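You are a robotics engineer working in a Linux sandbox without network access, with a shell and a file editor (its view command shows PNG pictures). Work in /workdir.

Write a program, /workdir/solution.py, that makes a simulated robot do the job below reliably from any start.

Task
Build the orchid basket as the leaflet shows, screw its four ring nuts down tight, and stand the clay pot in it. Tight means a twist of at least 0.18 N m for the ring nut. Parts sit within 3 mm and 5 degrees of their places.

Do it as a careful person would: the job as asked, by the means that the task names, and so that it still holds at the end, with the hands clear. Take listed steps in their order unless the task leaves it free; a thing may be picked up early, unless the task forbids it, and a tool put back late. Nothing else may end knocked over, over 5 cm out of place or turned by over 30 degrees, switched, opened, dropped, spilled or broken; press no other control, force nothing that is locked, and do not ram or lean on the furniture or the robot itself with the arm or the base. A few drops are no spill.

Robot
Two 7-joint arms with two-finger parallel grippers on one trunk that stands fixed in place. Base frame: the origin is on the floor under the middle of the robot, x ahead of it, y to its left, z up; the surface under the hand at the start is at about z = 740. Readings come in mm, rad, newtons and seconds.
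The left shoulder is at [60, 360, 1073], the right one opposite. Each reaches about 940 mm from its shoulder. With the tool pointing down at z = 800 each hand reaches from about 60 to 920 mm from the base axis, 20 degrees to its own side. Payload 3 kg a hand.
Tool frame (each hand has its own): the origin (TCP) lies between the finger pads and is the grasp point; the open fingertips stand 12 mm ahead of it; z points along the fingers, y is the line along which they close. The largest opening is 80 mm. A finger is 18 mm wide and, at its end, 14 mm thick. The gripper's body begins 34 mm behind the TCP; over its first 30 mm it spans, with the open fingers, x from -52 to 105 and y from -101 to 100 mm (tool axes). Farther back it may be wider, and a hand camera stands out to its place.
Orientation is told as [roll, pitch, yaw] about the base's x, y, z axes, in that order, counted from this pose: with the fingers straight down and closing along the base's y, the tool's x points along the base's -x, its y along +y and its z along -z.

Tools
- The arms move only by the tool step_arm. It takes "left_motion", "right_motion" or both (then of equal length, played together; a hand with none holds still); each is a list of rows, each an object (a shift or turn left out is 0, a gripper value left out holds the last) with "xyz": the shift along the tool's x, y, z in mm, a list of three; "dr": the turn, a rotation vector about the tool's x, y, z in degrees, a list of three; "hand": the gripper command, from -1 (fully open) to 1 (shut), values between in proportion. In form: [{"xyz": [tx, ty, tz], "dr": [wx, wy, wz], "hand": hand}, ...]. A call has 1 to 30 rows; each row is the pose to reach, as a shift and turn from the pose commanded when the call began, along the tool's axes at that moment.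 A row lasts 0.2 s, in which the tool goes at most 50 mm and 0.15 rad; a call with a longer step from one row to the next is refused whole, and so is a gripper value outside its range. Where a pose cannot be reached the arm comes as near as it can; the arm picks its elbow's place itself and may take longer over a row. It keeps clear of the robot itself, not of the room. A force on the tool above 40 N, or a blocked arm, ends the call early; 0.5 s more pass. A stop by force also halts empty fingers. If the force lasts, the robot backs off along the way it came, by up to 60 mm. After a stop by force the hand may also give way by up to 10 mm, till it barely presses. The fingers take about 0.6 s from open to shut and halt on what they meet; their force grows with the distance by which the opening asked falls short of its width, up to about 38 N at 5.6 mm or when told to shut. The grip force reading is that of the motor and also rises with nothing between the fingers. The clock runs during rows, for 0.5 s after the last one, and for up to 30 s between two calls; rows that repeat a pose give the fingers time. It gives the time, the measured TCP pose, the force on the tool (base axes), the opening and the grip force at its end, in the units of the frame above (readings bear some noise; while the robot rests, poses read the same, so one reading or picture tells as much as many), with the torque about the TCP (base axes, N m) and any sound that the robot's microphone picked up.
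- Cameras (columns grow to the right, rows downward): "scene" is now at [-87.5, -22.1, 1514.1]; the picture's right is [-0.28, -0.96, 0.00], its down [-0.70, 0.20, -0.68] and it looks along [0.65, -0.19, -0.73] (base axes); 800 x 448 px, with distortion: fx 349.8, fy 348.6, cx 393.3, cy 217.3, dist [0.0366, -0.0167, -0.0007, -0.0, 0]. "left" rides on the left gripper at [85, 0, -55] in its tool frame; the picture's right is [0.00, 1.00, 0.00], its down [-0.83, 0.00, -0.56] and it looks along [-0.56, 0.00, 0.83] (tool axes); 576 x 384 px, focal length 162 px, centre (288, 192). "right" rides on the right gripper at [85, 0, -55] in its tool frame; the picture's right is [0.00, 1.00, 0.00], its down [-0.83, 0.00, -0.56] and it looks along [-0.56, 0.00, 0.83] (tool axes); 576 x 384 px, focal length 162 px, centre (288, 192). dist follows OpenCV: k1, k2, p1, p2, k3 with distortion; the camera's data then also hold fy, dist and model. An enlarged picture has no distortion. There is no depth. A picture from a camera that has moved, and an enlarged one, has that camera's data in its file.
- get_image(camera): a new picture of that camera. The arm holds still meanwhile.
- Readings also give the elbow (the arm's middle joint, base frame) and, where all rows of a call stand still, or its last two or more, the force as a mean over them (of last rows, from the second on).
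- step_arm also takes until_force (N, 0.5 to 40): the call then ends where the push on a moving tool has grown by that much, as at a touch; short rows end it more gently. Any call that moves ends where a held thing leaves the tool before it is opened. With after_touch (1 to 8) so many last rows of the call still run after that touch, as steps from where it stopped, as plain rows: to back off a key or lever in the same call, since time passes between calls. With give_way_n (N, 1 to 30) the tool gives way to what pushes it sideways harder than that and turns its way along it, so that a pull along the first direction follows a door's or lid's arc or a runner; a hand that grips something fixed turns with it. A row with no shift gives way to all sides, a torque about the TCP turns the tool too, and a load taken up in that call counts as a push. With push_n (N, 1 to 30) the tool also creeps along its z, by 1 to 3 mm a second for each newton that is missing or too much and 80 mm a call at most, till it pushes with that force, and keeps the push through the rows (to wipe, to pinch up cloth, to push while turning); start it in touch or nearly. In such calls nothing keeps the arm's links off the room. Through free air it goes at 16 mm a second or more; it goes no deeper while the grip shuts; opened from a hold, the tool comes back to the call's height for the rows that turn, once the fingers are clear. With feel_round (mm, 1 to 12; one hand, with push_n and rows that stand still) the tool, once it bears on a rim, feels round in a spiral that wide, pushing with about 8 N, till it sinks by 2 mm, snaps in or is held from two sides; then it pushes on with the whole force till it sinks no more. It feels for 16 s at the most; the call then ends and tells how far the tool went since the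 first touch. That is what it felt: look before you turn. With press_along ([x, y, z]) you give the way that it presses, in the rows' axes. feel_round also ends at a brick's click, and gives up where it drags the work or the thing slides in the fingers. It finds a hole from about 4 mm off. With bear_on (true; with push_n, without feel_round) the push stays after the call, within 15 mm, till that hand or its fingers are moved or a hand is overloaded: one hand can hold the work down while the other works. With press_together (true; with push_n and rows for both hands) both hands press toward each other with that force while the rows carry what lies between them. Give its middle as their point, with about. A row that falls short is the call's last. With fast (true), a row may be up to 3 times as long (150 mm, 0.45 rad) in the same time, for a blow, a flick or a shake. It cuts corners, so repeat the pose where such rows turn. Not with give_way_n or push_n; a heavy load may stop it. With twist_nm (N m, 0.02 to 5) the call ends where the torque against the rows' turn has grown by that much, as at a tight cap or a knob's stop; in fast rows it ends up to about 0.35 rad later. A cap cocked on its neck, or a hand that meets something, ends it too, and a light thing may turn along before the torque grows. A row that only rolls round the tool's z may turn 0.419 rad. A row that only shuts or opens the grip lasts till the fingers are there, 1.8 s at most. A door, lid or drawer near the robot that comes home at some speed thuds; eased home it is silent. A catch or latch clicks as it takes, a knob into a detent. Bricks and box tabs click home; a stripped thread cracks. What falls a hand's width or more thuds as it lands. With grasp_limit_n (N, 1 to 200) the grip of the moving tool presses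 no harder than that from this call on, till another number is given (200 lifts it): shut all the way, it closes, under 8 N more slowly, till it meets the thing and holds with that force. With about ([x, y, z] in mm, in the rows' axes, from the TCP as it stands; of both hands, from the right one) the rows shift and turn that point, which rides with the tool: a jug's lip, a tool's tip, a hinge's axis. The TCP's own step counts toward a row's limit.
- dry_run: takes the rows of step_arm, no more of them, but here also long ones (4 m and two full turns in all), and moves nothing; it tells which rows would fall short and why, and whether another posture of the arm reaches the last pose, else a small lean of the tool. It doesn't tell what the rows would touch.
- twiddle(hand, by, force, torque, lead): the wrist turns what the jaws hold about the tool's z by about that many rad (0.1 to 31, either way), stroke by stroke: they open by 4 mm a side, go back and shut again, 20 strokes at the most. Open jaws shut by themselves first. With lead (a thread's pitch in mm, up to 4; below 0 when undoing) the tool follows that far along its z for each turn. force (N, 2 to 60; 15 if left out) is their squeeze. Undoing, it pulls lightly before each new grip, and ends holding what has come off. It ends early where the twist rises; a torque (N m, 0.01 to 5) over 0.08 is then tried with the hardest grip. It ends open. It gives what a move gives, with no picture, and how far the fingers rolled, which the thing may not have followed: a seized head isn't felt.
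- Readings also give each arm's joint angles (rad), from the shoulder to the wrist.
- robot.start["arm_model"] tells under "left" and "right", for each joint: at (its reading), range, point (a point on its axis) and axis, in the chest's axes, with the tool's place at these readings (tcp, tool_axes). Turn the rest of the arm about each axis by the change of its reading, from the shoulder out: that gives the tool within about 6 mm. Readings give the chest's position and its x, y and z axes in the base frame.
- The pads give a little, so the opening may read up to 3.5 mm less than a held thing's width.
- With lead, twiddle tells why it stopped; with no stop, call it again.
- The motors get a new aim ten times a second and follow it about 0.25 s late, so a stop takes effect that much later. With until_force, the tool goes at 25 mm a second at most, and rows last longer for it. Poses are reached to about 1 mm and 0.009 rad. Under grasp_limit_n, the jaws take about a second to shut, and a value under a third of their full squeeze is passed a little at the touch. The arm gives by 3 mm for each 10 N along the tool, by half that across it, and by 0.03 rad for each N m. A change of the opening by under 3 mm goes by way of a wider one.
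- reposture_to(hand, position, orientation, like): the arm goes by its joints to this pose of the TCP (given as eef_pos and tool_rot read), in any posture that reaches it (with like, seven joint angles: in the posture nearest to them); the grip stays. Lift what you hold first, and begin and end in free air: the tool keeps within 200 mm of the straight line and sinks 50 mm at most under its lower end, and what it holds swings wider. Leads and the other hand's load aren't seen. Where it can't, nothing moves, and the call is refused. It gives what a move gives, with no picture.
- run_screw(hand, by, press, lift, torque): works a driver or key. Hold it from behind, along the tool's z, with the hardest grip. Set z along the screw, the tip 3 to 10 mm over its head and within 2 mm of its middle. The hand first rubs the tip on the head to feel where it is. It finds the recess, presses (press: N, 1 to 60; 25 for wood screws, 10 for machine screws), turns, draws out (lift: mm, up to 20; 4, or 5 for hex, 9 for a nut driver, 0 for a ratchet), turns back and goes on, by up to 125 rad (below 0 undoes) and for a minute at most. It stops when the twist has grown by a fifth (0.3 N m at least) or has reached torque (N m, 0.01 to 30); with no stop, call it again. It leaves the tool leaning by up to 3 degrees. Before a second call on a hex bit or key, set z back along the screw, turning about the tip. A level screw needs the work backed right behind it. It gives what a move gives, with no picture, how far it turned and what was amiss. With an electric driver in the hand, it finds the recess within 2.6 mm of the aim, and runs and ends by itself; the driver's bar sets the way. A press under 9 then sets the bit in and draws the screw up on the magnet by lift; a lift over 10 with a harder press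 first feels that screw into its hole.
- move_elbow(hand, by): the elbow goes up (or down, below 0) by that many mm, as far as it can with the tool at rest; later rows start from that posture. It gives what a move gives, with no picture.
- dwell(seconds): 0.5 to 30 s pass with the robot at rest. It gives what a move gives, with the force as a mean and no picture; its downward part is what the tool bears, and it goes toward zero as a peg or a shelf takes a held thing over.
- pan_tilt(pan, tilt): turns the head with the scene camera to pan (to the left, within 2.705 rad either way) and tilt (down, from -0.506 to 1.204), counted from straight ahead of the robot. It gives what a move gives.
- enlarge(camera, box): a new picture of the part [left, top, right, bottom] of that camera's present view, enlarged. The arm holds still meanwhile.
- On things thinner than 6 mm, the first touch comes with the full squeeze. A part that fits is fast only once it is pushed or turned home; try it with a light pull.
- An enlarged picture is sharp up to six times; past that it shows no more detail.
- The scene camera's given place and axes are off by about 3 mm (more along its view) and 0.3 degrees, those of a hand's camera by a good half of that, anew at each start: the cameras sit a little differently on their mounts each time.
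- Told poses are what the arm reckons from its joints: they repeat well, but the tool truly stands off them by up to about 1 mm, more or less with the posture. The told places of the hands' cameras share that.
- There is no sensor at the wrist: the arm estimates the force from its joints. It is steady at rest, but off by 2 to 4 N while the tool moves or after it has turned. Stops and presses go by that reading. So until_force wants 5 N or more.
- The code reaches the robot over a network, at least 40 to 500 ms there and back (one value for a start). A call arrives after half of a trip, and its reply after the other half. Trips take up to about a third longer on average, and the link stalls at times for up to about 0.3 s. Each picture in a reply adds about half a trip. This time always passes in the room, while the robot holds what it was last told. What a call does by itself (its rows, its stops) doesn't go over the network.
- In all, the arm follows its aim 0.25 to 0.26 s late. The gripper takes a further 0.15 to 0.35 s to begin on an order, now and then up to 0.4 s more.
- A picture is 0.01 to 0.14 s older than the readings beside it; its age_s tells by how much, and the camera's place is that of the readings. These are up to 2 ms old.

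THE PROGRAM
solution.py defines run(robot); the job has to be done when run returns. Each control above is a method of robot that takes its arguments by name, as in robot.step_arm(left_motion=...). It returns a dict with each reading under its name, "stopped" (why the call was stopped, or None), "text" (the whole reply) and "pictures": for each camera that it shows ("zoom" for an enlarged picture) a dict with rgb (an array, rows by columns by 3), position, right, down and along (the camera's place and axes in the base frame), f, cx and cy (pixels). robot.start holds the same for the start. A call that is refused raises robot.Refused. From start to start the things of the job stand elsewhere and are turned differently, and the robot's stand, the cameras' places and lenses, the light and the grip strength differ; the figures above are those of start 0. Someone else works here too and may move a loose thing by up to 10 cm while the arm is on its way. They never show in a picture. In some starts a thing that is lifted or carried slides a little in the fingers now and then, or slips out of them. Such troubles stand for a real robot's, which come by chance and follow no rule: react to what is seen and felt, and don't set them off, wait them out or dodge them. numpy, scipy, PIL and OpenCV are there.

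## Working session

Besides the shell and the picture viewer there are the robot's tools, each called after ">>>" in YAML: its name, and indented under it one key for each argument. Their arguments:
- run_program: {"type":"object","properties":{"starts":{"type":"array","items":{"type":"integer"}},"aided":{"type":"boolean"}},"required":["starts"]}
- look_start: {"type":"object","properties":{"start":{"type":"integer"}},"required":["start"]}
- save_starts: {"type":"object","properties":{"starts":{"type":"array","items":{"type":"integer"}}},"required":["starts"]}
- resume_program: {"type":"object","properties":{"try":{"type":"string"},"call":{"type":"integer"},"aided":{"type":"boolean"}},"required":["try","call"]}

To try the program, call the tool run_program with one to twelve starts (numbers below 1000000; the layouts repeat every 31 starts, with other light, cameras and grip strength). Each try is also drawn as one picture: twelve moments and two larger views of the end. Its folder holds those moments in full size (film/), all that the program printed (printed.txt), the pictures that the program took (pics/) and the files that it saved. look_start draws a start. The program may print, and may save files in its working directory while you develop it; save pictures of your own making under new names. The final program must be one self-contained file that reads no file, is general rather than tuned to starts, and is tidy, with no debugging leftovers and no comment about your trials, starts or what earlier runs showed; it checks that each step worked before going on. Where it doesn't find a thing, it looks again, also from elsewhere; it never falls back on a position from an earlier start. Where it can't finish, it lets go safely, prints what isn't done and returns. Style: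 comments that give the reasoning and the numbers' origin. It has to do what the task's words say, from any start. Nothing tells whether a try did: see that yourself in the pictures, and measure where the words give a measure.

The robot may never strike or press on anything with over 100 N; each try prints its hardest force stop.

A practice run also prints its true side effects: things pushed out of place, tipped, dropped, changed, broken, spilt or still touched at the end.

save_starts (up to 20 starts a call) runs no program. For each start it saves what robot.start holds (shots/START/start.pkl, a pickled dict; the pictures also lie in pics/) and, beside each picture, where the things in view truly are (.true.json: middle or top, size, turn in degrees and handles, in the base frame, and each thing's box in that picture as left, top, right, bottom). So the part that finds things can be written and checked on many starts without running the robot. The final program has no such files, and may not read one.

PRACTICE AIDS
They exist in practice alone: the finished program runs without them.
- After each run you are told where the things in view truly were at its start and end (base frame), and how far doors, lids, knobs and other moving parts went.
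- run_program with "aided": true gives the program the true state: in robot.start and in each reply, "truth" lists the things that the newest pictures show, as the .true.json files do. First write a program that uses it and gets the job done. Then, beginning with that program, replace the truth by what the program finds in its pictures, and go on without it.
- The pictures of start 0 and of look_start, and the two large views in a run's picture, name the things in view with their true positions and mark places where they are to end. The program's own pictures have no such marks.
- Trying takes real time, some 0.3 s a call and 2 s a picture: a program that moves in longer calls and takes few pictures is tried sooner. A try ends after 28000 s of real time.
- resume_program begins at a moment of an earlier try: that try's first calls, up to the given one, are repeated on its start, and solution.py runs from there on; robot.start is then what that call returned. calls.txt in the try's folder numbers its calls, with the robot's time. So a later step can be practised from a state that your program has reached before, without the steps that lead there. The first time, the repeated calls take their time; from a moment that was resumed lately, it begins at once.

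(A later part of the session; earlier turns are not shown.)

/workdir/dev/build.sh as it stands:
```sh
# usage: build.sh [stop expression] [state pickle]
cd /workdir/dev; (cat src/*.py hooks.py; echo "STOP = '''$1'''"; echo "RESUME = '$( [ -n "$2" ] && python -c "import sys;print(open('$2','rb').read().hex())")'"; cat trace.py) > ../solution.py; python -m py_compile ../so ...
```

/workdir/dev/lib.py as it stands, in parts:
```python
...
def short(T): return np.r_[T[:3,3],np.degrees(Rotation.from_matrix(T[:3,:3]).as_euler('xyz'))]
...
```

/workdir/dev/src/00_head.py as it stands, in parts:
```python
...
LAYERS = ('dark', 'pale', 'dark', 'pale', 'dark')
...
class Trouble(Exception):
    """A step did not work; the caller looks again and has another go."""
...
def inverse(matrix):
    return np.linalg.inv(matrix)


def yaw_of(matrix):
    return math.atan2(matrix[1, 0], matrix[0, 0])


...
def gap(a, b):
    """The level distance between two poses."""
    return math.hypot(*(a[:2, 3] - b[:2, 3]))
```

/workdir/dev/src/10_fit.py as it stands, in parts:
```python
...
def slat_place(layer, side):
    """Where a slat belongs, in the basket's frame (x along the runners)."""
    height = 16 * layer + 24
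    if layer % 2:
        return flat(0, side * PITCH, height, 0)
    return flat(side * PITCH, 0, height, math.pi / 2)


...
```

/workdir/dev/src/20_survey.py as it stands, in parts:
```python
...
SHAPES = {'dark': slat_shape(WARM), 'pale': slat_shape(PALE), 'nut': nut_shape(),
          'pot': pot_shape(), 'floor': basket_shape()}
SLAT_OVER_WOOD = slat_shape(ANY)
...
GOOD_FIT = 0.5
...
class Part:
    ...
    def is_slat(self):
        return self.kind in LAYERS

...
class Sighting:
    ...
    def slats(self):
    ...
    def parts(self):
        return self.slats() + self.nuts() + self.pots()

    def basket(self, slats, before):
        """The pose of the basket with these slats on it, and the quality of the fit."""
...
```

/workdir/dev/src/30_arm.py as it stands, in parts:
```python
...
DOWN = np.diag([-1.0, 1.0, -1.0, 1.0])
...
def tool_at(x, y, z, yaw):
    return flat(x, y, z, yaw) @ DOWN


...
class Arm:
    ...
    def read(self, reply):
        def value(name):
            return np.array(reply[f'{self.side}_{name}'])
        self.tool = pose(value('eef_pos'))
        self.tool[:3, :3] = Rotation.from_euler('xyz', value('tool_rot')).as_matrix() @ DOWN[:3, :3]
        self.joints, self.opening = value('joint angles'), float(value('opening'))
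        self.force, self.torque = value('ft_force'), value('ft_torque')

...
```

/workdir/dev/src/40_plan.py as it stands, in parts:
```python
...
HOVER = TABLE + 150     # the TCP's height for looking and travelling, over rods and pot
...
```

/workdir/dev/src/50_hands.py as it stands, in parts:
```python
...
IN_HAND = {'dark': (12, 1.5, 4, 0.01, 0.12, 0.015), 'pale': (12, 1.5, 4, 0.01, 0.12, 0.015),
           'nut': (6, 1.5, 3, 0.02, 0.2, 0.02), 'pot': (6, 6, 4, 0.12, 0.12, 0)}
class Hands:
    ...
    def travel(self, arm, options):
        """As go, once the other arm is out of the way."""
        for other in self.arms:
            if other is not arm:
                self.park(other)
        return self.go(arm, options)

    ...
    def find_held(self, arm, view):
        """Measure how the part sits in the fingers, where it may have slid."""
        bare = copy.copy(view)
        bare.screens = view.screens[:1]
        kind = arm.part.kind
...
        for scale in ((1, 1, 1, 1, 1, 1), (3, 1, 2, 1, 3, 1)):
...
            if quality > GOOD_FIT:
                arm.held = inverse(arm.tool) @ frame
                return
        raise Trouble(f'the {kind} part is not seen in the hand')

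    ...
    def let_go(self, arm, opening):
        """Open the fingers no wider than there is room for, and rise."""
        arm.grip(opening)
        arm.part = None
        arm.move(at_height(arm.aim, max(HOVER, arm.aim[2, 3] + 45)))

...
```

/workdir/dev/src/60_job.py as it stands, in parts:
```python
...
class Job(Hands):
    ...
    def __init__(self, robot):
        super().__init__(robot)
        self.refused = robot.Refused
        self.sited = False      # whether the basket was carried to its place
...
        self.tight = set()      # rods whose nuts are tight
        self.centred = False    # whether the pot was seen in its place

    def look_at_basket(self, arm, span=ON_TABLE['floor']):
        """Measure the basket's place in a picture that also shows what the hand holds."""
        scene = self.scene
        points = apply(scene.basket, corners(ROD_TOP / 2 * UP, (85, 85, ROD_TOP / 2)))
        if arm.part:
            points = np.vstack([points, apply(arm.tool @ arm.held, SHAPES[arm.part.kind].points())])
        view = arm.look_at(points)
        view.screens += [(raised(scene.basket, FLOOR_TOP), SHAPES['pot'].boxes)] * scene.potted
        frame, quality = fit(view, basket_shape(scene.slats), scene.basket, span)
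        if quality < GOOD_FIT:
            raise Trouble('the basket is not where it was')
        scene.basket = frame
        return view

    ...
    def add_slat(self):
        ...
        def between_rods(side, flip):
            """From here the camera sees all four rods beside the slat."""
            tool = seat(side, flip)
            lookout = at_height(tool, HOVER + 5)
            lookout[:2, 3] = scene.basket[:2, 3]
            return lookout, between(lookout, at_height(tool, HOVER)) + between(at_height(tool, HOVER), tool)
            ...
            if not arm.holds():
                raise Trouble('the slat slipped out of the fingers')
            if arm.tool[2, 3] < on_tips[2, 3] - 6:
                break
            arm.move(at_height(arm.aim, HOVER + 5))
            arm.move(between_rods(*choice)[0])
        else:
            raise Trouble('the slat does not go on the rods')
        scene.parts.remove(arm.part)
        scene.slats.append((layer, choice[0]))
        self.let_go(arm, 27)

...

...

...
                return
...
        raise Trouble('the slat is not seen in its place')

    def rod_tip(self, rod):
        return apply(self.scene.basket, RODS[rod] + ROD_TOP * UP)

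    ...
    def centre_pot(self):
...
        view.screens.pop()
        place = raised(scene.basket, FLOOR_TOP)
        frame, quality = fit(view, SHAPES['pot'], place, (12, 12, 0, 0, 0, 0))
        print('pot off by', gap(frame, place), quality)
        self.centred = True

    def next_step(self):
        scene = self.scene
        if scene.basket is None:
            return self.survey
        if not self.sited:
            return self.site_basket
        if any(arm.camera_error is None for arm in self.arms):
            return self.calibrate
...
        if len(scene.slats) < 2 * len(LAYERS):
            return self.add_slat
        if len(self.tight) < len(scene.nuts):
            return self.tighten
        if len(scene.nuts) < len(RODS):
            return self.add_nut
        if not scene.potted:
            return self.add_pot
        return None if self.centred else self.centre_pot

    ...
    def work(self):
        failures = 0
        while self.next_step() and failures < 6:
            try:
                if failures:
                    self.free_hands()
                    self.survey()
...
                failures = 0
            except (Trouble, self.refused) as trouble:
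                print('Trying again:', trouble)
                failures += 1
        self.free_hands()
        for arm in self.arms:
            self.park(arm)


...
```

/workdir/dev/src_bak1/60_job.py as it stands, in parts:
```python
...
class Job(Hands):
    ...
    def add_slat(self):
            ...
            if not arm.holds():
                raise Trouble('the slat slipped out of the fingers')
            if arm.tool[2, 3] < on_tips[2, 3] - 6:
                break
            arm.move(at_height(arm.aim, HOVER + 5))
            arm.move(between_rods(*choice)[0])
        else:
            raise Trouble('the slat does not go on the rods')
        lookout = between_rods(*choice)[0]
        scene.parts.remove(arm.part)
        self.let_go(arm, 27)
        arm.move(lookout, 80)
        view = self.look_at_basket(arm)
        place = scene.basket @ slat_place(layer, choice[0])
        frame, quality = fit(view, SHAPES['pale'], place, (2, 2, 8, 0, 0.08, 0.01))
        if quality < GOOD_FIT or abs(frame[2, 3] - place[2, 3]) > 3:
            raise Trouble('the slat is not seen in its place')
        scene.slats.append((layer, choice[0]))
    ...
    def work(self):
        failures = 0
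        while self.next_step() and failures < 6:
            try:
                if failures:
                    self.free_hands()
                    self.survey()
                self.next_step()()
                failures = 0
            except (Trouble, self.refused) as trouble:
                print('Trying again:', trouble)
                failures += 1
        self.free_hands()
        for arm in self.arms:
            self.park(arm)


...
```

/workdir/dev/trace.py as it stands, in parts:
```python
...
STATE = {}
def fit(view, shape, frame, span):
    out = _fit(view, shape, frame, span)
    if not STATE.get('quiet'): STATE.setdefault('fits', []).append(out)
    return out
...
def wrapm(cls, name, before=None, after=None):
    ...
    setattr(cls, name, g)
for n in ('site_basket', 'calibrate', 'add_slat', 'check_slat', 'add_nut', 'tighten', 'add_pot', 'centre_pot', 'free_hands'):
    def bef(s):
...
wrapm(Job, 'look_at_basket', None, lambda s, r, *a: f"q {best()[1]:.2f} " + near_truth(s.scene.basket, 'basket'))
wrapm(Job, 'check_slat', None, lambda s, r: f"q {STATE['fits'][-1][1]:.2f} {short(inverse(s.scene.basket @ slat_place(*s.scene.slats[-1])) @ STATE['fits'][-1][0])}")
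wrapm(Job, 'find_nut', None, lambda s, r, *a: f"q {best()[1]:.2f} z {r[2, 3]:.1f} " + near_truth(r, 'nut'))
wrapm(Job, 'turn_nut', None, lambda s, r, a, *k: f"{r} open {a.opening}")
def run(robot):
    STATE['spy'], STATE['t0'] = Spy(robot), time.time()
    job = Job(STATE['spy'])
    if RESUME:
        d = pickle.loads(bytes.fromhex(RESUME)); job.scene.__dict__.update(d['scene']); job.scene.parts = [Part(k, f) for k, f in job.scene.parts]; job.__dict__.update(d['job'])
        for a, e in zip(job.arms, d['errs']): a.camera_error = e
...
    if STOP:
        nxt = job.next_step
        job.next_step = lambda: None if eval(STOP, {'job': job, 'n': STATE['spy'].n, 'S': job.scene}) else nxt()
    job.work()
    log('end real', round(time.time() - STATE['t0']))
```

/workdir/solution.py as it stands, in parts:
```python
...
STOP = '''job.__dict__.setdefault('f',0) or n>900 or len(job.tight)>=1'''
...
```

```bash
cd /workdir/dev && python - <<'E'
s=open('src/50_hands.py').read()
s=s.replace("""        for scale in ((1, 1, 1, 1, 1, 1), (3, 1, 2, 1, 3, 1)):
            frame, quality = fit(bare, SHAPES[kind], arm.tool @ arm.held, np.multiply(IN_HAND[kind], scale))
""","""        shape = SLAT_OVER_WOOD if arm.part.is_slat() else SHAPES[kind]
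        for scale in ((1, 1, 1, 1, 1, 1), (3, 1, 2, 1, 3, 1)):
            frame, quality = fit(bare, shape, arm.tool @ arm.held, np.multiply(IN_HAND[kind], scale))
""")
open('src/50_hands.py','w').write(s)
s=open('src/60_job.py').read()
old=s[s.index("        lookout = between_rods(*choice)[0]\n        scene.parts.remove"):s.index("    def rod_tip")]
new='''        scene.parts.remove(arm.part)
        scene.slats.append((layer, choice[0]))
        self.let_go(arm, 27)

    def nearest_arm(self):
        return min(self.arms, key=lambda arm: gap(arm.aim, self.scene.basket))

    def look_into_basket(self, arm, turns, height=HOVER + 5):
        x, y, _ = self.scene.basket[:3, 3]
        self.travel(arm, [(tool_at(x, y, height, yaw_of(arm.aim @ DOWN) + turn), ()) for turn in turns])
        return self.look_at_basket(arm)

    def check_slat(self):
        """See that the last slat lies right down on its rods; if it sticks, press it."""
        scene, arm = self.scene, self.nearest_arm()
        for turns in ((0, math.pi), (math.pi, 0.5, -0.5), (0.4, -0.4)):
            view = self.look_into_basket(arm, turns)
            place = scene.basket @ slat_place(*scene.slats[-1])
            frame, quality = fit(view, SLAT_OVER_WOOD, place, (0.7, 0.7, 5, 0, 0.04, 0))
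            if quality > GOOD_FIT and abs(frame[2, 3] - place[2, 3]) < 3:
                self.slats_seen += 1
                return
        scene.slats.pop()
        raise Trouble('the slat is not seen in its place')

'''
s=s.replace(old,new)
s=s.replace("""        self.tight = set() ""","""        self.slats_seen = 0     # how many slats were seen in their places
        self.tight = set() """)
s=s.replace("""        if len(scene.slats) < 2 * len(LAYERS):""","""        if self.slats_seen < len(scene.slats):
            return self.check_slat
        if len(scene.slats) < 2 * len(LAYERS):""")
old=s[s.index("        scene = self.scene\n        arm = min(self.arms, key=lambda arm: gap(arm.aim, scene.basket))"):s.index("        view.screens.pop()")]
s=s.replace(old,"""        scene, arm = self.scene, self.nearest_arm()
        view = self.look_into_basket(arm, (0, 0.5, -0.5), HOVER + 70)
""")
s=s.replace("""                self.next_step()()
""","""                (self.next_step() or int)()
""")
open('src/60_job.py','w').write(s)
s=open('trace.py').read()
s=s.replace("'add_slat', 'add_nut'","'add_slat', 'check_slat', 'add_nut'")
s=s.replace("wrapm(Job, 'find_nut'","wrapm(Job, 'check_slat', None, lambda s, r: f\"q {STATE['fits'][-1][1]:.2f} {short(inverse(s.scene.basket @ slat_place(*s.scene.slats[-1])) @ STATE['fits'][-1][0])}\")\nwrapm(Job, 'find_nut'")
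s=s.replace("if STOP:","STATE['job'] = job\n    if STOP:")
open('trace.py','w').write(s)
E
sh build.sh "job.__dict__.setdefault('f',0) or n>900 or len(job.tight)>=1"
```

```text
(no output)
```

>>> run_program:
  starts: [30,1,2,3]
  aided: true

```text
start 30: the program ran to its end; ended at 912 s after 487 calls; force stops 5, the hardest at 40 N; side effects: none; picture: runs/023_start30/film.png
truly, at the start (base frame, mm): basket floor middle [635.0, -85.0, 792.0], turned -99.0 degrees; dark slat middle [463.0, 235.0, 748.0], turned -93.0 degrees; dark slat middle [564.0, 121.0, 748.0], turned -74.0 degrees; pale slat middle [518.0, -235.0, 748.0], turned 91.0 degrees; pale slat middle [531.0, -442.0, 748.0], turned -5.0 degrees; dark slat middle [631.0, 154.0, 748.0], turned -87.0 degrees; dark slat middle [676.0, 108.0, 748.0], turned -95.0 degrees; pale slat middle [578.0, -272.0, 748.0], turned -107.0 degrees; pale slat middle [665.0, -359.0, 748.0], turned -93.0 degrees; dark slat middle [719.0, 108.0, 748.0], turned -92.0 degrees; dark slat middle [761.0, 27.0, 748.0], turned -95.0 degrees; clay pot middle [765.0, -335.0, 785.0], turned 90.0 degrees; ring nut middle [508.0, -31.0, 761.0], turned 0.0 degrees; ring nut middle [646.0, -211.0, 761.0], turned 122.0 degrees; ring nut middle [778.0, -208.0, 761.0], turned -125.0 degrees; ring nut middle [410.0, -84.0, 761.0], turned -4.0 degrees
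truly, at the end (base frame, mm): basket floor middle [453.0, -16.0, 792.0], turned -103.0 degrees; dark slat middle [438.0, -81.0, 764.0], turned -13.0 degrees; dark slat middle [468.0, 48.0, 764.0], turned -13.0 degrees; pale slat middle [517.0, -31.0, 780.0], turned 77.0 degrees; pale slat middle [389.0, -2.0, 812.0], turned 77.0 degrees; dark slat middle [468.0, 48.0, 796.0], turned -13.0 degrees; dark slat middle [439.0, -81.0, 796.0], turned -13.0 degrees; pale slat middle [389.0, -2.0, 780.0], turned -103.0 degrees; pale slat middle [517.0, -31.0, 812.0], turned -103.0 degrees; dark slat middle [468.0, 48.0, 828.0], turned -13.0 degrees; dark slat middle [439.0, -81.0, 828.0], turned -13.0 degrees; clay pot middle [765.0, -335.0, 785.0], turned 90.0 degrees; ring nut middle [453.0, -250.0, 761.0], turned 2.0 degrees; ring nut middle [646.0, -211.0, 761.0], turned 122.0 degrees; ring nut middle [778.0, -208.0, 761.0], turned -125.0 degrees; ring nut middle [532.0, 34.0, 857.0], turned 29.0 degrees
Trying again: row 1 steps farther than a row can; nothing moved
Trying again: row 1 steps farther than a row can; nothing moved
Trying again: row 1 steps farther than a row can; nothing moved
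Trying again: row 1 steps farther than a row can; nothing moved
Trying again: row 1 steps farther than a row can; nothing moved
Trying again: row 1 steps farther than a row can; nothing moved

start 1: the program ran to its end; ended at 661 s after 360 calls; force stops 1, the hardest at 40 N; side effects: none; picture: runs/023_start1/film.png
truly, at the start (base frame, mm): basket floor middle [768.0, -137.0, 792.0], turned 157.0 degrees; dark slat middle [465.0, 129.0, 748.0], turned -73.0 degrees; dark slat middle [588.0, 115.0, 748.0], turned -64.0 degrees; pale slat middle [607.0, -351.0, 748.0], turned -158.0 degrees; pale slat middle [660.0, 5.0, 748.0], turned 6.0 degrees; dark slat middle [680.0, 196.0, 748.0], turned 97.0 degrees; dark slat middle [755.0, 119.0, 748.0], turned -83.0 degrees; pale slat middle [726.0, -345.0, 748.0], turned -90.0 degrees; pale slat middle [772.0, -370.0, 748.0], turned -88.0 degrees; dark slat middle [838.0, 63.0, 748.0], turned -81.0 degrees; dark slat middle [884.0, 228.0, 748.0], turned -33.0 degrees; clay pot middle [871.0, -421.0, 785.0], turned 119.0 degrees; ring nut middle [575.0, -193.0, 761.0], turned -39.0 degrees; ring nut middle [548.0, -108.0, 761.0], turned 44.0 degrees; ring nut middle [453.0, -256.0, 761.0], turned 79.0 degrees; ring nut middle [509.0, 12.0, 761.0], turned -57.0 degrees
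truly, at the end (base frame, mm): basket floor middle [490.0, 64.0, 792.0], turned 156.0 degrees; dark slat middle [550.0, 37.0, 764.0], turned -113.0 degrees; dark slat middle [429.0, 89.0, 764.0], turned -113.0 degrees; pale slat middle [464.0, 3.0, 780.0], turned -23.0 degrees; pale slat middle [516.0, 124.0, 780.0], turned -23.0 degrees; dark slat middle [429.0, 89.0, 796.0], turned 66.0 degrees; dark slat middle [551.0, 37.0, 796.0], turned -114.0 degrees; pale slat middle [516.0, 124.0, 812.0], turned -24.0 degrees; pale slat middle [464.0, 3.0, 812.0], turned 156.0 degrees; dark slat middle [430.0, 89.0, 828.0], turned -114.0 degrees; dark slat middle [550.0, 37.0, 828.0], turned -114.0 degrees; clay pot middle [871.0, -421.0, 785.0], turned 119.0 degrees; ring nut middle [575.0, -193.0, 761.0], turned -39.0 degrees; ring nut middle [524.0, -23.0, 857.0], turned 79.0 degrees; ring nut middle [453.0, -256.0, 761.0], turned 79.0 degrees; ring nut middle [405.0, -148.0, 761.0], turned -12.0 degrees
Trying again: row 1 steps farther than a row can; nothing moved

start 2: the program ran to its end; ended at 309 s after 137 calls; force stops 0; side effects: none; picture: runs/023_start2/film.png
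truly, at the start (base frame, mm): basket floor middle [671.0, -97.0, 792.0], turned -91.0 degrees; dark slat middle [580.0, 125.0, 748.0], turned -85.0 degrees; dark slat middle [634.0, 139.0, 748.0], turned -91.0 degrees; pale slat middle [438.0, -315.0, 748.0], turned -161.0 degrees; pale slat middle [587.0, -343.0, 748.0], turned -109.0 degrees; dark slat middle [430.0, 38.0, 748.0], turned -38.0 degrees; dark slat middle [699.0, 106.0, 748.0], turned -106.0 degrees; pale slat middle [811.0, -119.0, 748.0], turned -78.0 degrees; pale slat middle [741.0, -423.0, 748.0], turned 69.0 degrees; dark slat middle [784.0, 124.0, 748.0], turned -85.0 degrees; dark slat middle [825.0, 115.0, 748.0], turned -90.0 degrees; clay pot middle [889.0, -418.0, 785.0], turned 101.0 degrees; ring nut middle [484.0, -71.0, 761.0], turned -92.0 degrees; ring nut middle [493.0, -166.0, 761.0], turned 126.0 degrees; ring nut middle [620.0, -204.0, 761.0], turned 180.0 degrees; ring nut middle [545.0, -79.0, 761.0], turned 72.0 degrees
truly, at the end (base frame, mm): basket floor middle [462.0, 0.0, 792.0], turned -91.0 degrees; dark slat middle [580.0, 125.0, 748.0], turned -85.0 degrees; dark slat middle [634.0, 139.0, 748.0], turned -91.0 degrees; pale slat middle [438.0, -315.0, 748.0], turned -161.0 degrees; pale slat middle [587.0, -343.0, 748.0], turned -109.0 degrees; dark slat middle [425.0, 202.0, 748.0], turned -37.0 degrees; dark slat middle [699.0, 106.0, 748.0], turned -106.0 degrees; pale slat middle [811.0, -119.0, 748.0], turned -78.0 degrees; pale slat middle [741.0, -423.0, 748.0], turned 69.0 degrees; dark slat middle [784.0, 124.0, 748.0], turned -85.0 degrees; dark slat middle [825.0, 115.0, 748.0], turned -90.0 degrees; clay pot middle [889.0, -418.0, 785.0], turned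 101.0 degrees; ring nut middle [450.0, -224.0, 761.0], turned -180.0 degrees; ring nut middle [493.0, -166.0, 761.0], turned 126.0 degrees; ring nut middle [620.0, -204.0, 761.0], turned 180.0 degrees; ring nut middle [551.0, -249.0, 761.0], turned 118.0 degrees
Trying again: the basket moved between two looks
Trying again: the basket moved between two looks
Trying again: the basket moved between two looks
Trying again: the basket moved between two looks
Trying again: the basket moved between two looks
Trying again: the basket moved between two looks

start 3: the program ran to its end; ended at 842 s after 445 calls; force stops 0; side effects: none; picture: runs/023_start3/film.png
truly, at the start (base frame, mm): basket floor middle [621.0, -117.0, 792.0], turned -88.0 degrees; dark slat middle [400.0, 128.0, 748.0], turned 177.0 degrees; dark slat middle [446.0, -48.0, 748.0], turned 178.0 degrees; pale slat middle [515.0, -354.0, 748.0], turned -90.0 degrees; pale slat middle [394.0, -208.0, 748.0], turned 162.0 degrees; dark slat middle [521.0, 189.0, 748.0], turned 99.0 degrees; dark slat middle [699.0, 149.0, 748.0], turned 99.0 degrees; pale slat middle [596.0, -348.0, 748.0], turned 116.0 degrees; pale slat middle [671.0, -345.0, 748.0], turned -90.0 degrees; dark slat middle [602.0, 169.0, 748.0], turned 117.0 degrees; dark slat middle [832.0, 210.0, 748.0], turned 132.0 degrees; clay pot middle [754.0, -347.0, 785.0], turned 96.0 degrees; ring nut middle [508.0, -214.0, 761.0], turned -126.0 degrees; ring nut middle [706.0, 4.0, 761.0], turned -134.0 degrees; ring nut middle [466.0, -371.0, 761.0], turned -27.0 degrees; ring nut middle [443.0, 79.0, 761.0], turned -135.0 degrees
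truly, at the end (base frame, mm): basket floor middle [518.0, -19.0, 792.0], turned -87.0 degrees; dark slat middle [522.0, -85.0, 764.0], turned -177.0 degrees; dark slat middle [514.0, 47.0, 796.0], turned -177.0 degrees; pale slat middle [452.0, -22.0, 780.0], turned 93.0 degrees; pale slat middle [452.0, -22.0, 812.0], turned 93.0 degrees; dark slat middle [522.0, -84.0, 796.0], turned 3.0 degrees; dark slat middle [514.0, 47.0, 828.0], turned -177.0 degrees; pale slat middle [584.0, -15.0, 780.0], turned 93.0 degrees; pale slat middle [584.0, -15.0, 812.0], turned -87.0 degrees; dark slat middle [514.0, 47.0, 764.0], turned -177.0 degrees; dark slat middle [522.0, -84.0, 828.0], turned 3.0 degrees; clay pot middle [754.0, -347.0, 785.0], turned 96.0 degrees; ring nut middle [508.0, -214.0, 761.0], turned -126.0 degrees; ring nut middle [456.0, -89.0, 858.0], turned -168.0 degrees; ring nut middle [466.0, -371.0, 761.0], turned -27.0 degrees; ring nut middle [408.0, 200.0, 761.0], turned -178.0 degrees
Trying again: the slat has slid in the fingers
Trying again: row 1 steps farther than a row can; nothing moved
Trying again: the left arm did not arrive (None)
Trying again: row 1 steps farther than a row can; nothing moved
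Trying again: row 1 steps farther than a row can; nothing moved
Trying again: row 1 steps farther than a row can; nothing moved
Trying again: row 1 steps farther than a row can; nothing moved
```

```bash
cd /workdir/runs; grep -v "look_round\|look_at_basket" 023_start1/log.txt | cut -c1-130 | tail -32; awk '$1>=318' 023_start1/calls.log | cut -c1-215 | head -50
```

```text
281 carry_out r nut [ 545.8 -107.8   38.6] o28 tilt 0 
291    find_held [-1.9 -0.5 26.6  0.4 -5.2 -1.7] q 0.80 d[ -2.5   0.  -20.7] dyaw 1.2 tilt 1
297 tighten t=544.9 real 594
300    find_nut q 0.74 z 842.2 d[ -0.9   0.1 -19.8] dyaw -0.2 tilt 0
330    turn_nut 0.039999999999999994 open 5.2
332 !! tighten Refused('row 1 steps farther than a row can; nothing moved') q 0 [0. 0. 0. 0. 0. 0.]
Traceback (most recent call last):
  File "solution.py", line 1988, in g
    try: r = f(self, *a, **k)
             ~^^^^^^^^^^^^^^^
  File "solution.py", line 1841, in tighten
    arm.play(rows + [dict(rows[-1], hand=1)])
    ~~~~~~~~^^^^^^^^^^^^^^^^^^^^^^^^^^^^^^^^^
  File "solution.py", line 933, in play
    reply = self.robot.step_arm(**{self.side + '_motion': rows}, **options)
  File "solution.py", line 1952, in call
    r = getattr(s.r, name)(**kw)
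Refused: row 1 steps farther than a row can; nothing moved

332 free_hands t=620.4 real 736
343    survey {'dark': 0, 'pale': 0, 'nut': 3, 'pot': 1}
343 tighten t=631.7 real 755
346    find_nut q 0.79 z 836.4 d[ -0.    0.3 -21.6] dyaw 0.8 tilt 0
352    turn_nut 0.46 open 5.0
356    find_nut q 0.77 z 836.0 d[  0.3  -1.3 -21. ] dyaw -1.7 tilt 0
356 free_hands t=653.6 real 793
end real 799
318 590.2 step r 1  [519.8 -21.9 866.8] [ 0.4  0.1 10.1] o 44.2 F [3.5 2.4 2.4] Tz 0.07  
319 593.4 step r 9  [520.1 -22.5 866.7] [  -0.1   -0.1 -170. ] o 5.2 F [ 1.3 -1.2  0.6] Tz 0.16  
320 596.2 step r 11  [520.4 -21.9 866. ] [ 0.3 -0.1 10.5] o 5.2 F [2.2 1.5 4.6] Tz 0.1  
321 597.5 step r 1  [520.2 -21.9 866. ] [ 0.4  0.4 10.5] o 44.2 F [3.1 2.5 4. ] Tz 0.09  
322 600.7 step r 9  [519.8 -22.8 866.5] [  -0.3   -0.2 -169.9] o 5.2 F [0.4 1.  0.5] Tz 0.13  
323 603.5 step r 11  [519.9 -23.2 866.1] [ 0.3  0.  10.3] o 5.2 F [3.5 0.7 3.9] Tz 0.11  
324 604.6 step r 1  [519.9 -23.2 866.1] [ 0.3  0.  10.3] o 44.2 F [4.2 1.1 3.5] Tz 0.13  
325 608.0 step r 9  [519.9 -22.  865.8] [  -0.3    0.  -169.8] o 5.2 F [ 1.1 -0.9 -1.2] Tz 0.1  
326 610.8 step r 11  [520.1 -21.6 865.4] [ 0.3  0.  10.5] o 5.2 F [2.8 1.5 3.3] Tz 0.07  
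327 612.0 step r 1  [520.1 -21.5 865.4] [ 0.3  0.  10.5] o 44.2 F [2.2 1.3 2.9] Tz 0.06  
328 615.1 step r 9  [519.9 -22.6 865. ] [  -0.2    0.  -169.4] o 5.2 F [ 0.6  1.  -0.3] Tz 0.21  
329 617.9 step r 8 {'pu': 25, 'tw': 0.25} [525.  -21.7 864. ] [ 0.4 -0.9  9.8] o 5.2 F [ 7.7 -1.7 25.4] Tz 0.07  
330 619.2 step r 4 {'pu': 25} [524.9 -21.6 864. ] [ 0.4 -0.9  9.9] o 5.2 F [ 7.7  0.4 23.8] Tz 0.11  
331 620.4 step r 1  [520.3 -22.7 852.1] [0.1 0.2 9.9] o 44.2 F [2.5 2.7 2. ] Tz -0.08  
333 621.5 step r 1  [520.2 -22.8 852.1] [0.1 0.2 9.9] o 53.2 F [2.3 2.3 1.9] Tz -0.08  
334 622.2 step r 1  [519.9 -23.5 896.6] [0.1 0.1 9.9] o 53.2 F [2.2 1.8 2.7] Tz 0.08  
335 624.0 step r 6  [ 499.2 -190.  1071.2] [ 0.2 17.   0.2] o 80.0 F [4.2 3.6 2.9] Tz 0.19  
336 enlarge r [132, 27, 444, 235]
337 625.7 step r 5  [ 679.5 -190.9 1094.1] [ 0.1  0.3 -0.1] o 80.0 F [2.  2.  3.8] Tz -0.01  
338 enlarge r [132, 27, 444, 235]
339 628.0 step r 8  [ 378.7 -370.6 1098.4] [ 0.3 -0.1 -0.1] o 80.0 F [4.1 3.3 4.1] Tz -0.06  
340 630.0 step l 7  [ 499.   199.3 1071.7] [ 0.4 17.4 -0.2] o 79.8 F [ 0.3 -0.1 -0.3] Tz -0.32  
341 enlarge l [132, 27, 444, 235]
342 631.7 step l 5  [ 680.   199.5 1094.4] [ 0.2  0.3 -0.3] o 79.8 F [ 0.2 -2.1 -0.4] Tz -0.33  
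343 enlarge l [132, 27, 444, 235]
344 639.1 step l 8  [521.5 -23.8 905. ] [ 0.3 -0.1 24.2] o 79.8 F [-1.  -1.7 -0.9] Tz -0.29  
345 enlarge l [159, 4, 576, 282]
346 enlarge l [199, 151, 385, 275]
347 641.1 step l 2  [520.7 -23.4 904.8] [ 0.2  0.  10.4] o 43.8 F [-0.2 -1.1 -1. ] Tz -0.36  
348 641.9 step l 1  [523.  -22.4 905. ] [-0.3  0.1 11.1] o 43.8 F [ 0.  -2.4 -0.6] Tz -0.39  
349 644.1 step l 1 {'un': 8.0} [522.9 -22.5 863.7] [-0.3  0.1 11. ] o 43.8 F [-1.   1.3  0.3] Tz 0.13  
350 645.8 step l 1  [522.9 -22.6 862.7] [-0.3  0.2 11. ] o 5.0 F [ 0.2  0.5 -0.8] Tz 0.1  
351 649.7 step l 8 {'pu': 25, 'tw': 0.25} [522.9 -23.7 862.1] [   0.2   -0.6 -101.4] o 5.0 F [1.6 2.5 1.2] Tz 0.46 stopped in row 6 (left hand): the torque grew by the amount asked; the commanded pose is now the mea
352 651.0 step l 4 {'pu': 25} [523.3 -24.4 861.9] [   0.4   -0.6 -101.4] o 5.0 F [-5.2  8.2 25.9] Tz 0.46  
353 652.1 step l 1  [524.  -24.3 859.4] [   0.2   -0.5 -101.3] o 31.5 F [-0.1  2.1 -0.6] Tz 0.33 stopped in row 1 (left hand): the force on the tool passed its limit at 40 N (the readings are from after the stop); t
354 653.6 step l 2  [523.1 -25.  905.9] [   0.4   -0.5 -101.3] o 80.0 F [-0.8  2.3  0.8] Tz 0.33  
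355 enlarge l [0, 0, 429, 286]
356 enlarge l [195, 152, 372, 270]
357 656.7 step l 8  [435.6 267.7 994. ] [  0.2  -0.6 -38.7] o 80.0 F [ 0.7  0.7 -0.5] Tz 0.13  
358 657.9 repo l 0  [435.4 267.4 994.5] [  0.5  -0.4 -38.9] o 80.0 F [0.2 0.3 0.3] Tz 0.25  
359 659.0 repo l 0  [435.3 267.3 994.5] [  0.3  -0.4 -38.9] o 80.0 F [-0.6  1.6  1.1] Tz 0.25  
360 660.6 step l 5  [ 379.8  449.5 1049.9] [ 0.  -0.1 -0.1] o 80.0 F [0.9 1.1 0.3] Tz 0.18  
```

```bash
cd /workdir/runs && grep -A4 "calibrate t" 023_start2/log.txt | head -16; echo; grep -B4 -A3 "slid" 023_start3/log.txt; grep -B3 "did not arrive" 023_start3/log.txt
```

```text
55 calibrate t=125.2 real 148
61    look_at_basket q 0.69 d[  2.9  -0.1 -46. ] dyaw 0.4 tilt 0
63    look_at_basket q 0.66 d[ -4.    0.9 -45.5] dyaw 0.3 tilt 0
63 !! calibrate Trouble('the basket moved between two looks') q 0.66 [458.    0.9 746.5  -0.   -0.   89.3]
63 free_hands t=143.3 real 164
--
73 calibrate t=159.0 real 184
75    look_at_basket q 0.68 d[  2.8  -0.2 -46.2] dyaw 0.4 tilt 0
77    look_at_basket q 0.66 d[ -3.8   0.9 -45.5] dyaw 0.4 tilt 0
77 !! calibrate Trouble('the basket moved between two looks') q 0.66 [458.2   0.9 746.5   0.   -0.   89.4]
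77 free_hands t=176.7 real 196
--
87 calibrate t=191.7 real 215
89    look_at_basket q 0.68 d[  2.6  -0.1 -46.3] dyaw 0.4 tilt 0
94    look_at_basket q 0.68 d[ -4.1   0.8 -45.3] dyaw 0.4 tilt 0
94 !! calibrate Trouble('the basket moved between two looks') q 0.68 [457.9   0.8 746.7  -0.    0.   89.4]

110 carry_out r pale [ 597.5 -346.1  116.6] o27 tilt 0 
112    look_round d[1.3 1.5 0. ] dyaw 0.5 tilt 0 q 0.81
119    look_at_basket q 0.69 d[ -0.4   0.2 -52. ] dyaw 0.3 tilt 0
119    find_held [-14.5  -0.9  12.4   0.1  -4.3 180. ] q 0.65 d[ 0.5  0.7 -0.9] dyaw 0.2 tilt 4
119 !! add_slat Trouble('the slat has slid in the fingers') q 0.65 [519.5  -2.3 882.1  -0.2  -4.  -87.8]
119 free_hands t=245.9 real 275
133    survey {'dark': 4, 'pale': 3, 'nut': 4, 'pot': 1}
133 add_slat t=272.9 real 311
Refused: row 1 steps farther than a row can; nothing moved

327 free_hands t=637.7 real 732
329 !! free_hands Trouble('the left arm did not arrive (None)') q 0 [0. 0. 0. 0. 0. 0.]
```

```bash
cd /workdir/runs && for s in 30 3; do grep "'pu'" -A1 023_start$s/calls.log | grep -v "^--" | cut -c1-165 | head -24; echo; done; cat > /workdir/solution.py <<'E'
import math, numpy as np
def run(robot):
    f=open('x.log','w')
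    def S(tag,rows,**k):
        r=robot.step_arm(right_motion=rows,**k)
        print(tag,r['clock'],np.round(r['right_eef_pos'],1),np.degrees(r['right_tool_rot']).round(1),'o',r['right_opening'],'g',r['right_grasp_force'],'F',r['right_ft_force'],'Tz',r['right_ft_torque'][2],(r['stopped'] or '')[:60],file=f,flush=True)
        return r
    def roll(a,z=0,step=20):
        n=math.ceil(abs(a)/step); return [{'dr':[0,0,a*k/n],'xyz':[0,0,z]} for k in range(1,n+1)]
    for stroke in range(3):
        S('still',[{}]*4)
        S('push',[{'xyz':[0,0,10]}]*5)
        hit=0; tot=0
        for k in range(12):
            r=S(f'r{k}',roll(15,step=15)+roll(15)[-1:]*4); tot+=15
            if k==0: t0=r['right_ft_torque'][2]
            if r['right_ft_torque'][2]-t0>0.42 or r['stopped']: hit=1; break
        if hit:
            for k in range(4): S('back',roll(-4)*5)
            for k in range(5): S('fwd',roll(4)*5)
            S('back',roll(-16)*5)
        S('unpush',[{'xyz':[0,0,-9.5]}]*5)
        S('open',[{'hand':-0.1}]); S('still',[{}]*4)
        if hit: break
        S('ret',roll(-180)+[{'dr':[0,0,-180],'hand':1}])
    robot.get_image(camera='right')
E
```

```text
322 611.8 step l 24 {'pu': 5} [516.6  37.9 869.3] [   1.2    6.5 -150.8] o 5.3 F [-3.5  0.4  4.4] Tz -0.4  
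323 613.6 step l 1  [516.6  37.9 869.2] [   1.     6.5 -150.8] o 44.2 F [-5.3  2.3  0.6] Tz -0.42  
347 670.5 step l 8 {'pu': 25, 'tw': 0.25} [526.5  39.6 864.1] [   0.6    0.7 -151.2] o 5.4 F [ 2.7  7.1 23. ] Tz -0.42  
348 672.1 step l 4 {'pu': 25} [526.4  39.5 864.1] [   0.6    0.7 -151.2] o 5.3 F [ 1.9  7.3 24.8] Tz -0.41  
349 673.4 step l 1  [526.   39.3 862.5] [   0.5    0.7 -151.2] o 34.2 F [-5.   1.8  0.9] Tz -0.49 stopped in row 1 (left hand): the force on the tool passed its limi
370 711.5 step l 8 {'pu': 25, 'tw': 0.25} [524.5  36.4 864. ] [   0.3   -0.3 -150.6] o 5.3 F [-9.8  7.5 24.4] Tz -0.24  
371 713.1 step l 4 {'pu': 25} [524.8  36.2 864. ] [   0.3   -0.2 -150.6] o 5.3 F [-10.    8.   26.8] Tz -0.26  
372 714.7 step l 1  [525.5  37.1 854.5] [   0.3   -0.2 -150.7] o 44.4 F [-4.3  3.   1.2] Tz -0.27  
396 759.6 step l 8 {'pu': 25, 'tw': 0.25} [527.   35.2 862.9] [   0.3    0.1 -151. ] o 5.3 F [-12.2   4.3  25.8] Tz -0.35  
397 761.2 step l 4 {'pu': 25} [527.1  35.2 862.9] [   0.4    0.1 -151. ] o 5.3 F [-11.7   4.1  24.8] Tz -0.38  
398 762.8 step l 1  [527.7  37.  852.6] [   0.1   -0.3 -151. ] o 44.4 F [-6.4  2.4  0.9] Tz -0.36  
423 805.1 step l 8 {'pu': 25, 'tw': 0.25} [528.4  35.2 863. ] [   0.    0. -151.] o 5.3 F [-9.2  5.2 23.4] Tz -0.23  
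424 806.7 step l 4 {'pu': 25} [528.5  35.1 863. ] [   0.     0.1 -151.2] o 5.3 F [-8.6  4.4 24.9] Tz -0.26  
425 808.1 step l 1  [529.9  35.6 860.4] [  -0.4   -0.2 -151.2] o 34.0 F [-4.4  0.8  1.3] Tz -0.33 stopped in row 1 (left hand): the force on the tool passed its limi
450 850.6 step l 8 {'pu': 25, 'tw': 0.25} [529.4  34.2 862.3] [   0.1   -0.4 -151.2] o 5.3 F [-10.6   2.5  25.9] Tz -0.32  
451 852.2 step l 4 {'pu': 25} [529.5  34.1 862.3] [   0.1   -0.3 -151.2] o 5.3 F [-10.2   2.3  24.3] Tz -0.28  
452 853.5 step l 1  [529.7  34.6 860.2] [  -0.1   -0.4 -151.2] o 29.8 F [-5.1  0.3  1.7] Tz -0.26 stopped in row 1 (left hand): the force on the tool passed its limi
477 896.1 step l 8 {'pu': 25, 'tw': 0.25} [531.3  33.  862. ] [   0.2   -0.4 -150.6] o 5.3 F [-10.8   3.5  27.4] Tz -0.35  
478 897.7 step l 4 {'pu': 25} [531.6  32.8 862. ] [   0.1   -0.3 -150.6] o 5.3 F [-9.9  4.5 24.9] Tz -0.39  
479 898.9 step l 1  [532.6  34.  859.4] [   0.1   -0.4 -150.4] o 19.0 F [-3.9  2.8  1.1] Tz -0.4 stopped in row 1 (left hand): the force on the tool passed its limit

305 592.8 step l 24 {'pu': 5} [452.5 -86.3 868.2] [  -0.4    1.2 -164.5] o 5.4 F [2.4 1.9 6.2] Tz -0.09  
306 594.9 step l 1  [452.5 -86.3 868.1] [  -0.4    1.2 -164.4] o 44.5 F [ 3.7  0.1 -1.9] Tz -0.16  
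324 634.7 step l 8 {'pu': 25, 'tw': 0.25} [449.6 -87.6 862.9] [   0.1   -0.1 -165.2] o 5.4 F [-9.2  8.7 25.3] Tz -0.21  
325 636.2 step l 4 {'pu': 25} [449.8 -87.6 862.9] [   0.2   -0.1 -165.2] o 5.4 F [-8.8  8.8 24.8] Tz -0.24  
326 637.7 step l 1  [452.8 -92.  862.8] [   0.3    0.3 -165.5] o 42.6 F [ 1.5 -7.8 20.9] Tz -0.15  
355 691.6 step r 8 {'pu': 25, 'tw': 0.25} [451.1 -74.8 862.2] [ 0.3 -0.4 10.2] o 5.4 F [-13.5  -3.8  24.7] Tz -0.25  
356 693.1 step r 4 {'pu': 25} [451.2 -74.7 862.2] [ 0.3 -0.4 10.3] o 5.4 F [-13.5  -3.4  24.9] Tz -0.26  
357 694.6 step r 1  [450.3 -74.7 851.2] [-0.2 -0.3 10.3] o 44.5 F [-4.3  4.2 -2.4] Tz -0.25  
382 738.2 step r 8 {'pu': 25, 'tw': 0.25} [451.1 -76.6 861.8] [ 0.4 -0.1  9.6] o 5.4 F [-11.8  -3.2  23.9] Tz -0.17  
383 739.7 step r 4 {'pu': 25} [451.2 -76.5 861.8] [ 0.4 -0.1  9.5] o 5.4 F [-12.3  -3.   23.5] Tz -0.14  
384 741.0 step r 1  [451.2 -76.1 850.7] [-0.1 -0.1  9.5] o 44.5 F [-4.   3.6 -3.8] Tz -0.09  
409 783.9 step r 8 {'pu': 25, 'tw': 0.25} [451.3 -78.9 861.4] [ 0.3 -0.3  9.6] o 5.4 F [-14.5  -1.9  23.1] Tz -0.36  
410 785.4 step r 4 {'pu': 25} [451.5 -78.8 861.4] [ 0.3 -0.3  9.6] o 5.4 F [-15.2  -2.3  25.3] Tz -0.25  
411 786.9 step r 1  [450.9 -75.7 861. ] [-0.3 -0.6  9.4] o 43.5 F [-13.3   7.4  22.3] Tz -0.44  
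436 829.4 step r 8 {'pu': 25, 'tw': 0.25} [453.5 -81.9 860.9] [ 0.1 -0.3  9.3] o 5.4 F [-12.4  -2.5  23.2] Tz -0.32  
437 830.9 step r 4 {'pu': 25} [453.6 -81.8 860.9] [ 0.1 -0.3  9.4] o 5.3 F [-12.7  -3.1  25.6] Tz -0.33  
438 832.2 step r 1  [453.8 -79.7 860.6] [-0.4 -0.6  8.8] o 43.5 F [-9.6  7.1 19.6] Tz -0.27  
```

>>> resume_program:
  try: "023_start1"
  call: 328
  aided: true

```text
start 1: the program ran to its end; ended at 706 s after 55 calls; force stops 0; side effects: orchid nut is still touched; picture: runs/024_start1/film.png
truly, at the start (base frame, mm): basket floor middle [768.0, -137.0, 792.0], turned 157.0 degrees; dark slat middle [465.0, 129.0, 748.0], turned -73.0 degrees; dark slat middle [588.0, 115.0, 748.0], turned -64.0 degrees; pale slat middle [607.0, -351.0, 748.0], turned -158.0 degrees; pale slat middle [660.0, 5.0, 748.0], turned 6.0 degrees; dark slat middle [680.0, 196.0, 748.0], turned 97.0 degrees; dark slat middle [755.0, 119.0, 748.0], turned -83.0 degrees; pale slat middle [726.0, -345.0, 748.0], turned -90.0 degrees; pale slat middle [772.0, -370.0, 748.0], turned -88.0 degrees; dark slat middle [838.0, 63.0, 748.0], turned -81.0 degrees; dark slat middle [884.0, 228.0, 748.0], turned -33.0 degrees; clay pot middle [871.0, -421.0, 785.0], turned 119.0 degrees; ring nut middle [575.0, -193.0, 761.0], turned -39.0 degrees; ring nut middle [548.0, -108.0, 761.0], turned 44.0 degrees; ring nut middle [453.0, -256.0, 761.0], turned 79.0 degrees; ring nut middle [509.0, 12.0, 761.0], turned -57.0 degrees
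truly, at the end (base frame, mm): basket floor middle [486.0, 65.0, 792.0], turned 154.0 degrees; dark slat middle [546.0, 36.0, 764.0], turned -116.0 degrees; dark slat middle [427.0, 93.0, 764.0], turned -116.0 degrees; pale slat middle [458.0, 5.0, 780.0], turned -26.0 degrees; pale slat middle [515.0, 124.0, 780.0], turned -26.0 degrees; dark slat middle [427.0, 93.0, 796.0], turned 64.0 degrees; dark slat middle [546.0, 36.0, 796.0], turned -116.0 degrees; pale slat middle [515.0, 124.0, 812.0], turned -26.0 degrees; pale slat middle [458.0, 5.0, 812.0], turned 154.0 degrees; dark slat middle [427.0, 93.0, 828.0], turned -116.0 degrees; dark slat middle [546.0, 36.0, 828.0], turned -116.0 degrees; clay pot middle [871.0, -421.0, 785.0], turned 119.0 degrees; ring nut middle [575.0, -193.0, 761.0], turned -39.0 degrees; ring nut middle [517.0, -23.0, 857.0], turned -170.0 degrees; ring nut middle [453.0, -256.0, 761.0], turned 79.0 degrees; ring nut middle [405.0, -148.0, 761.0], turned -12.0 degrees
```

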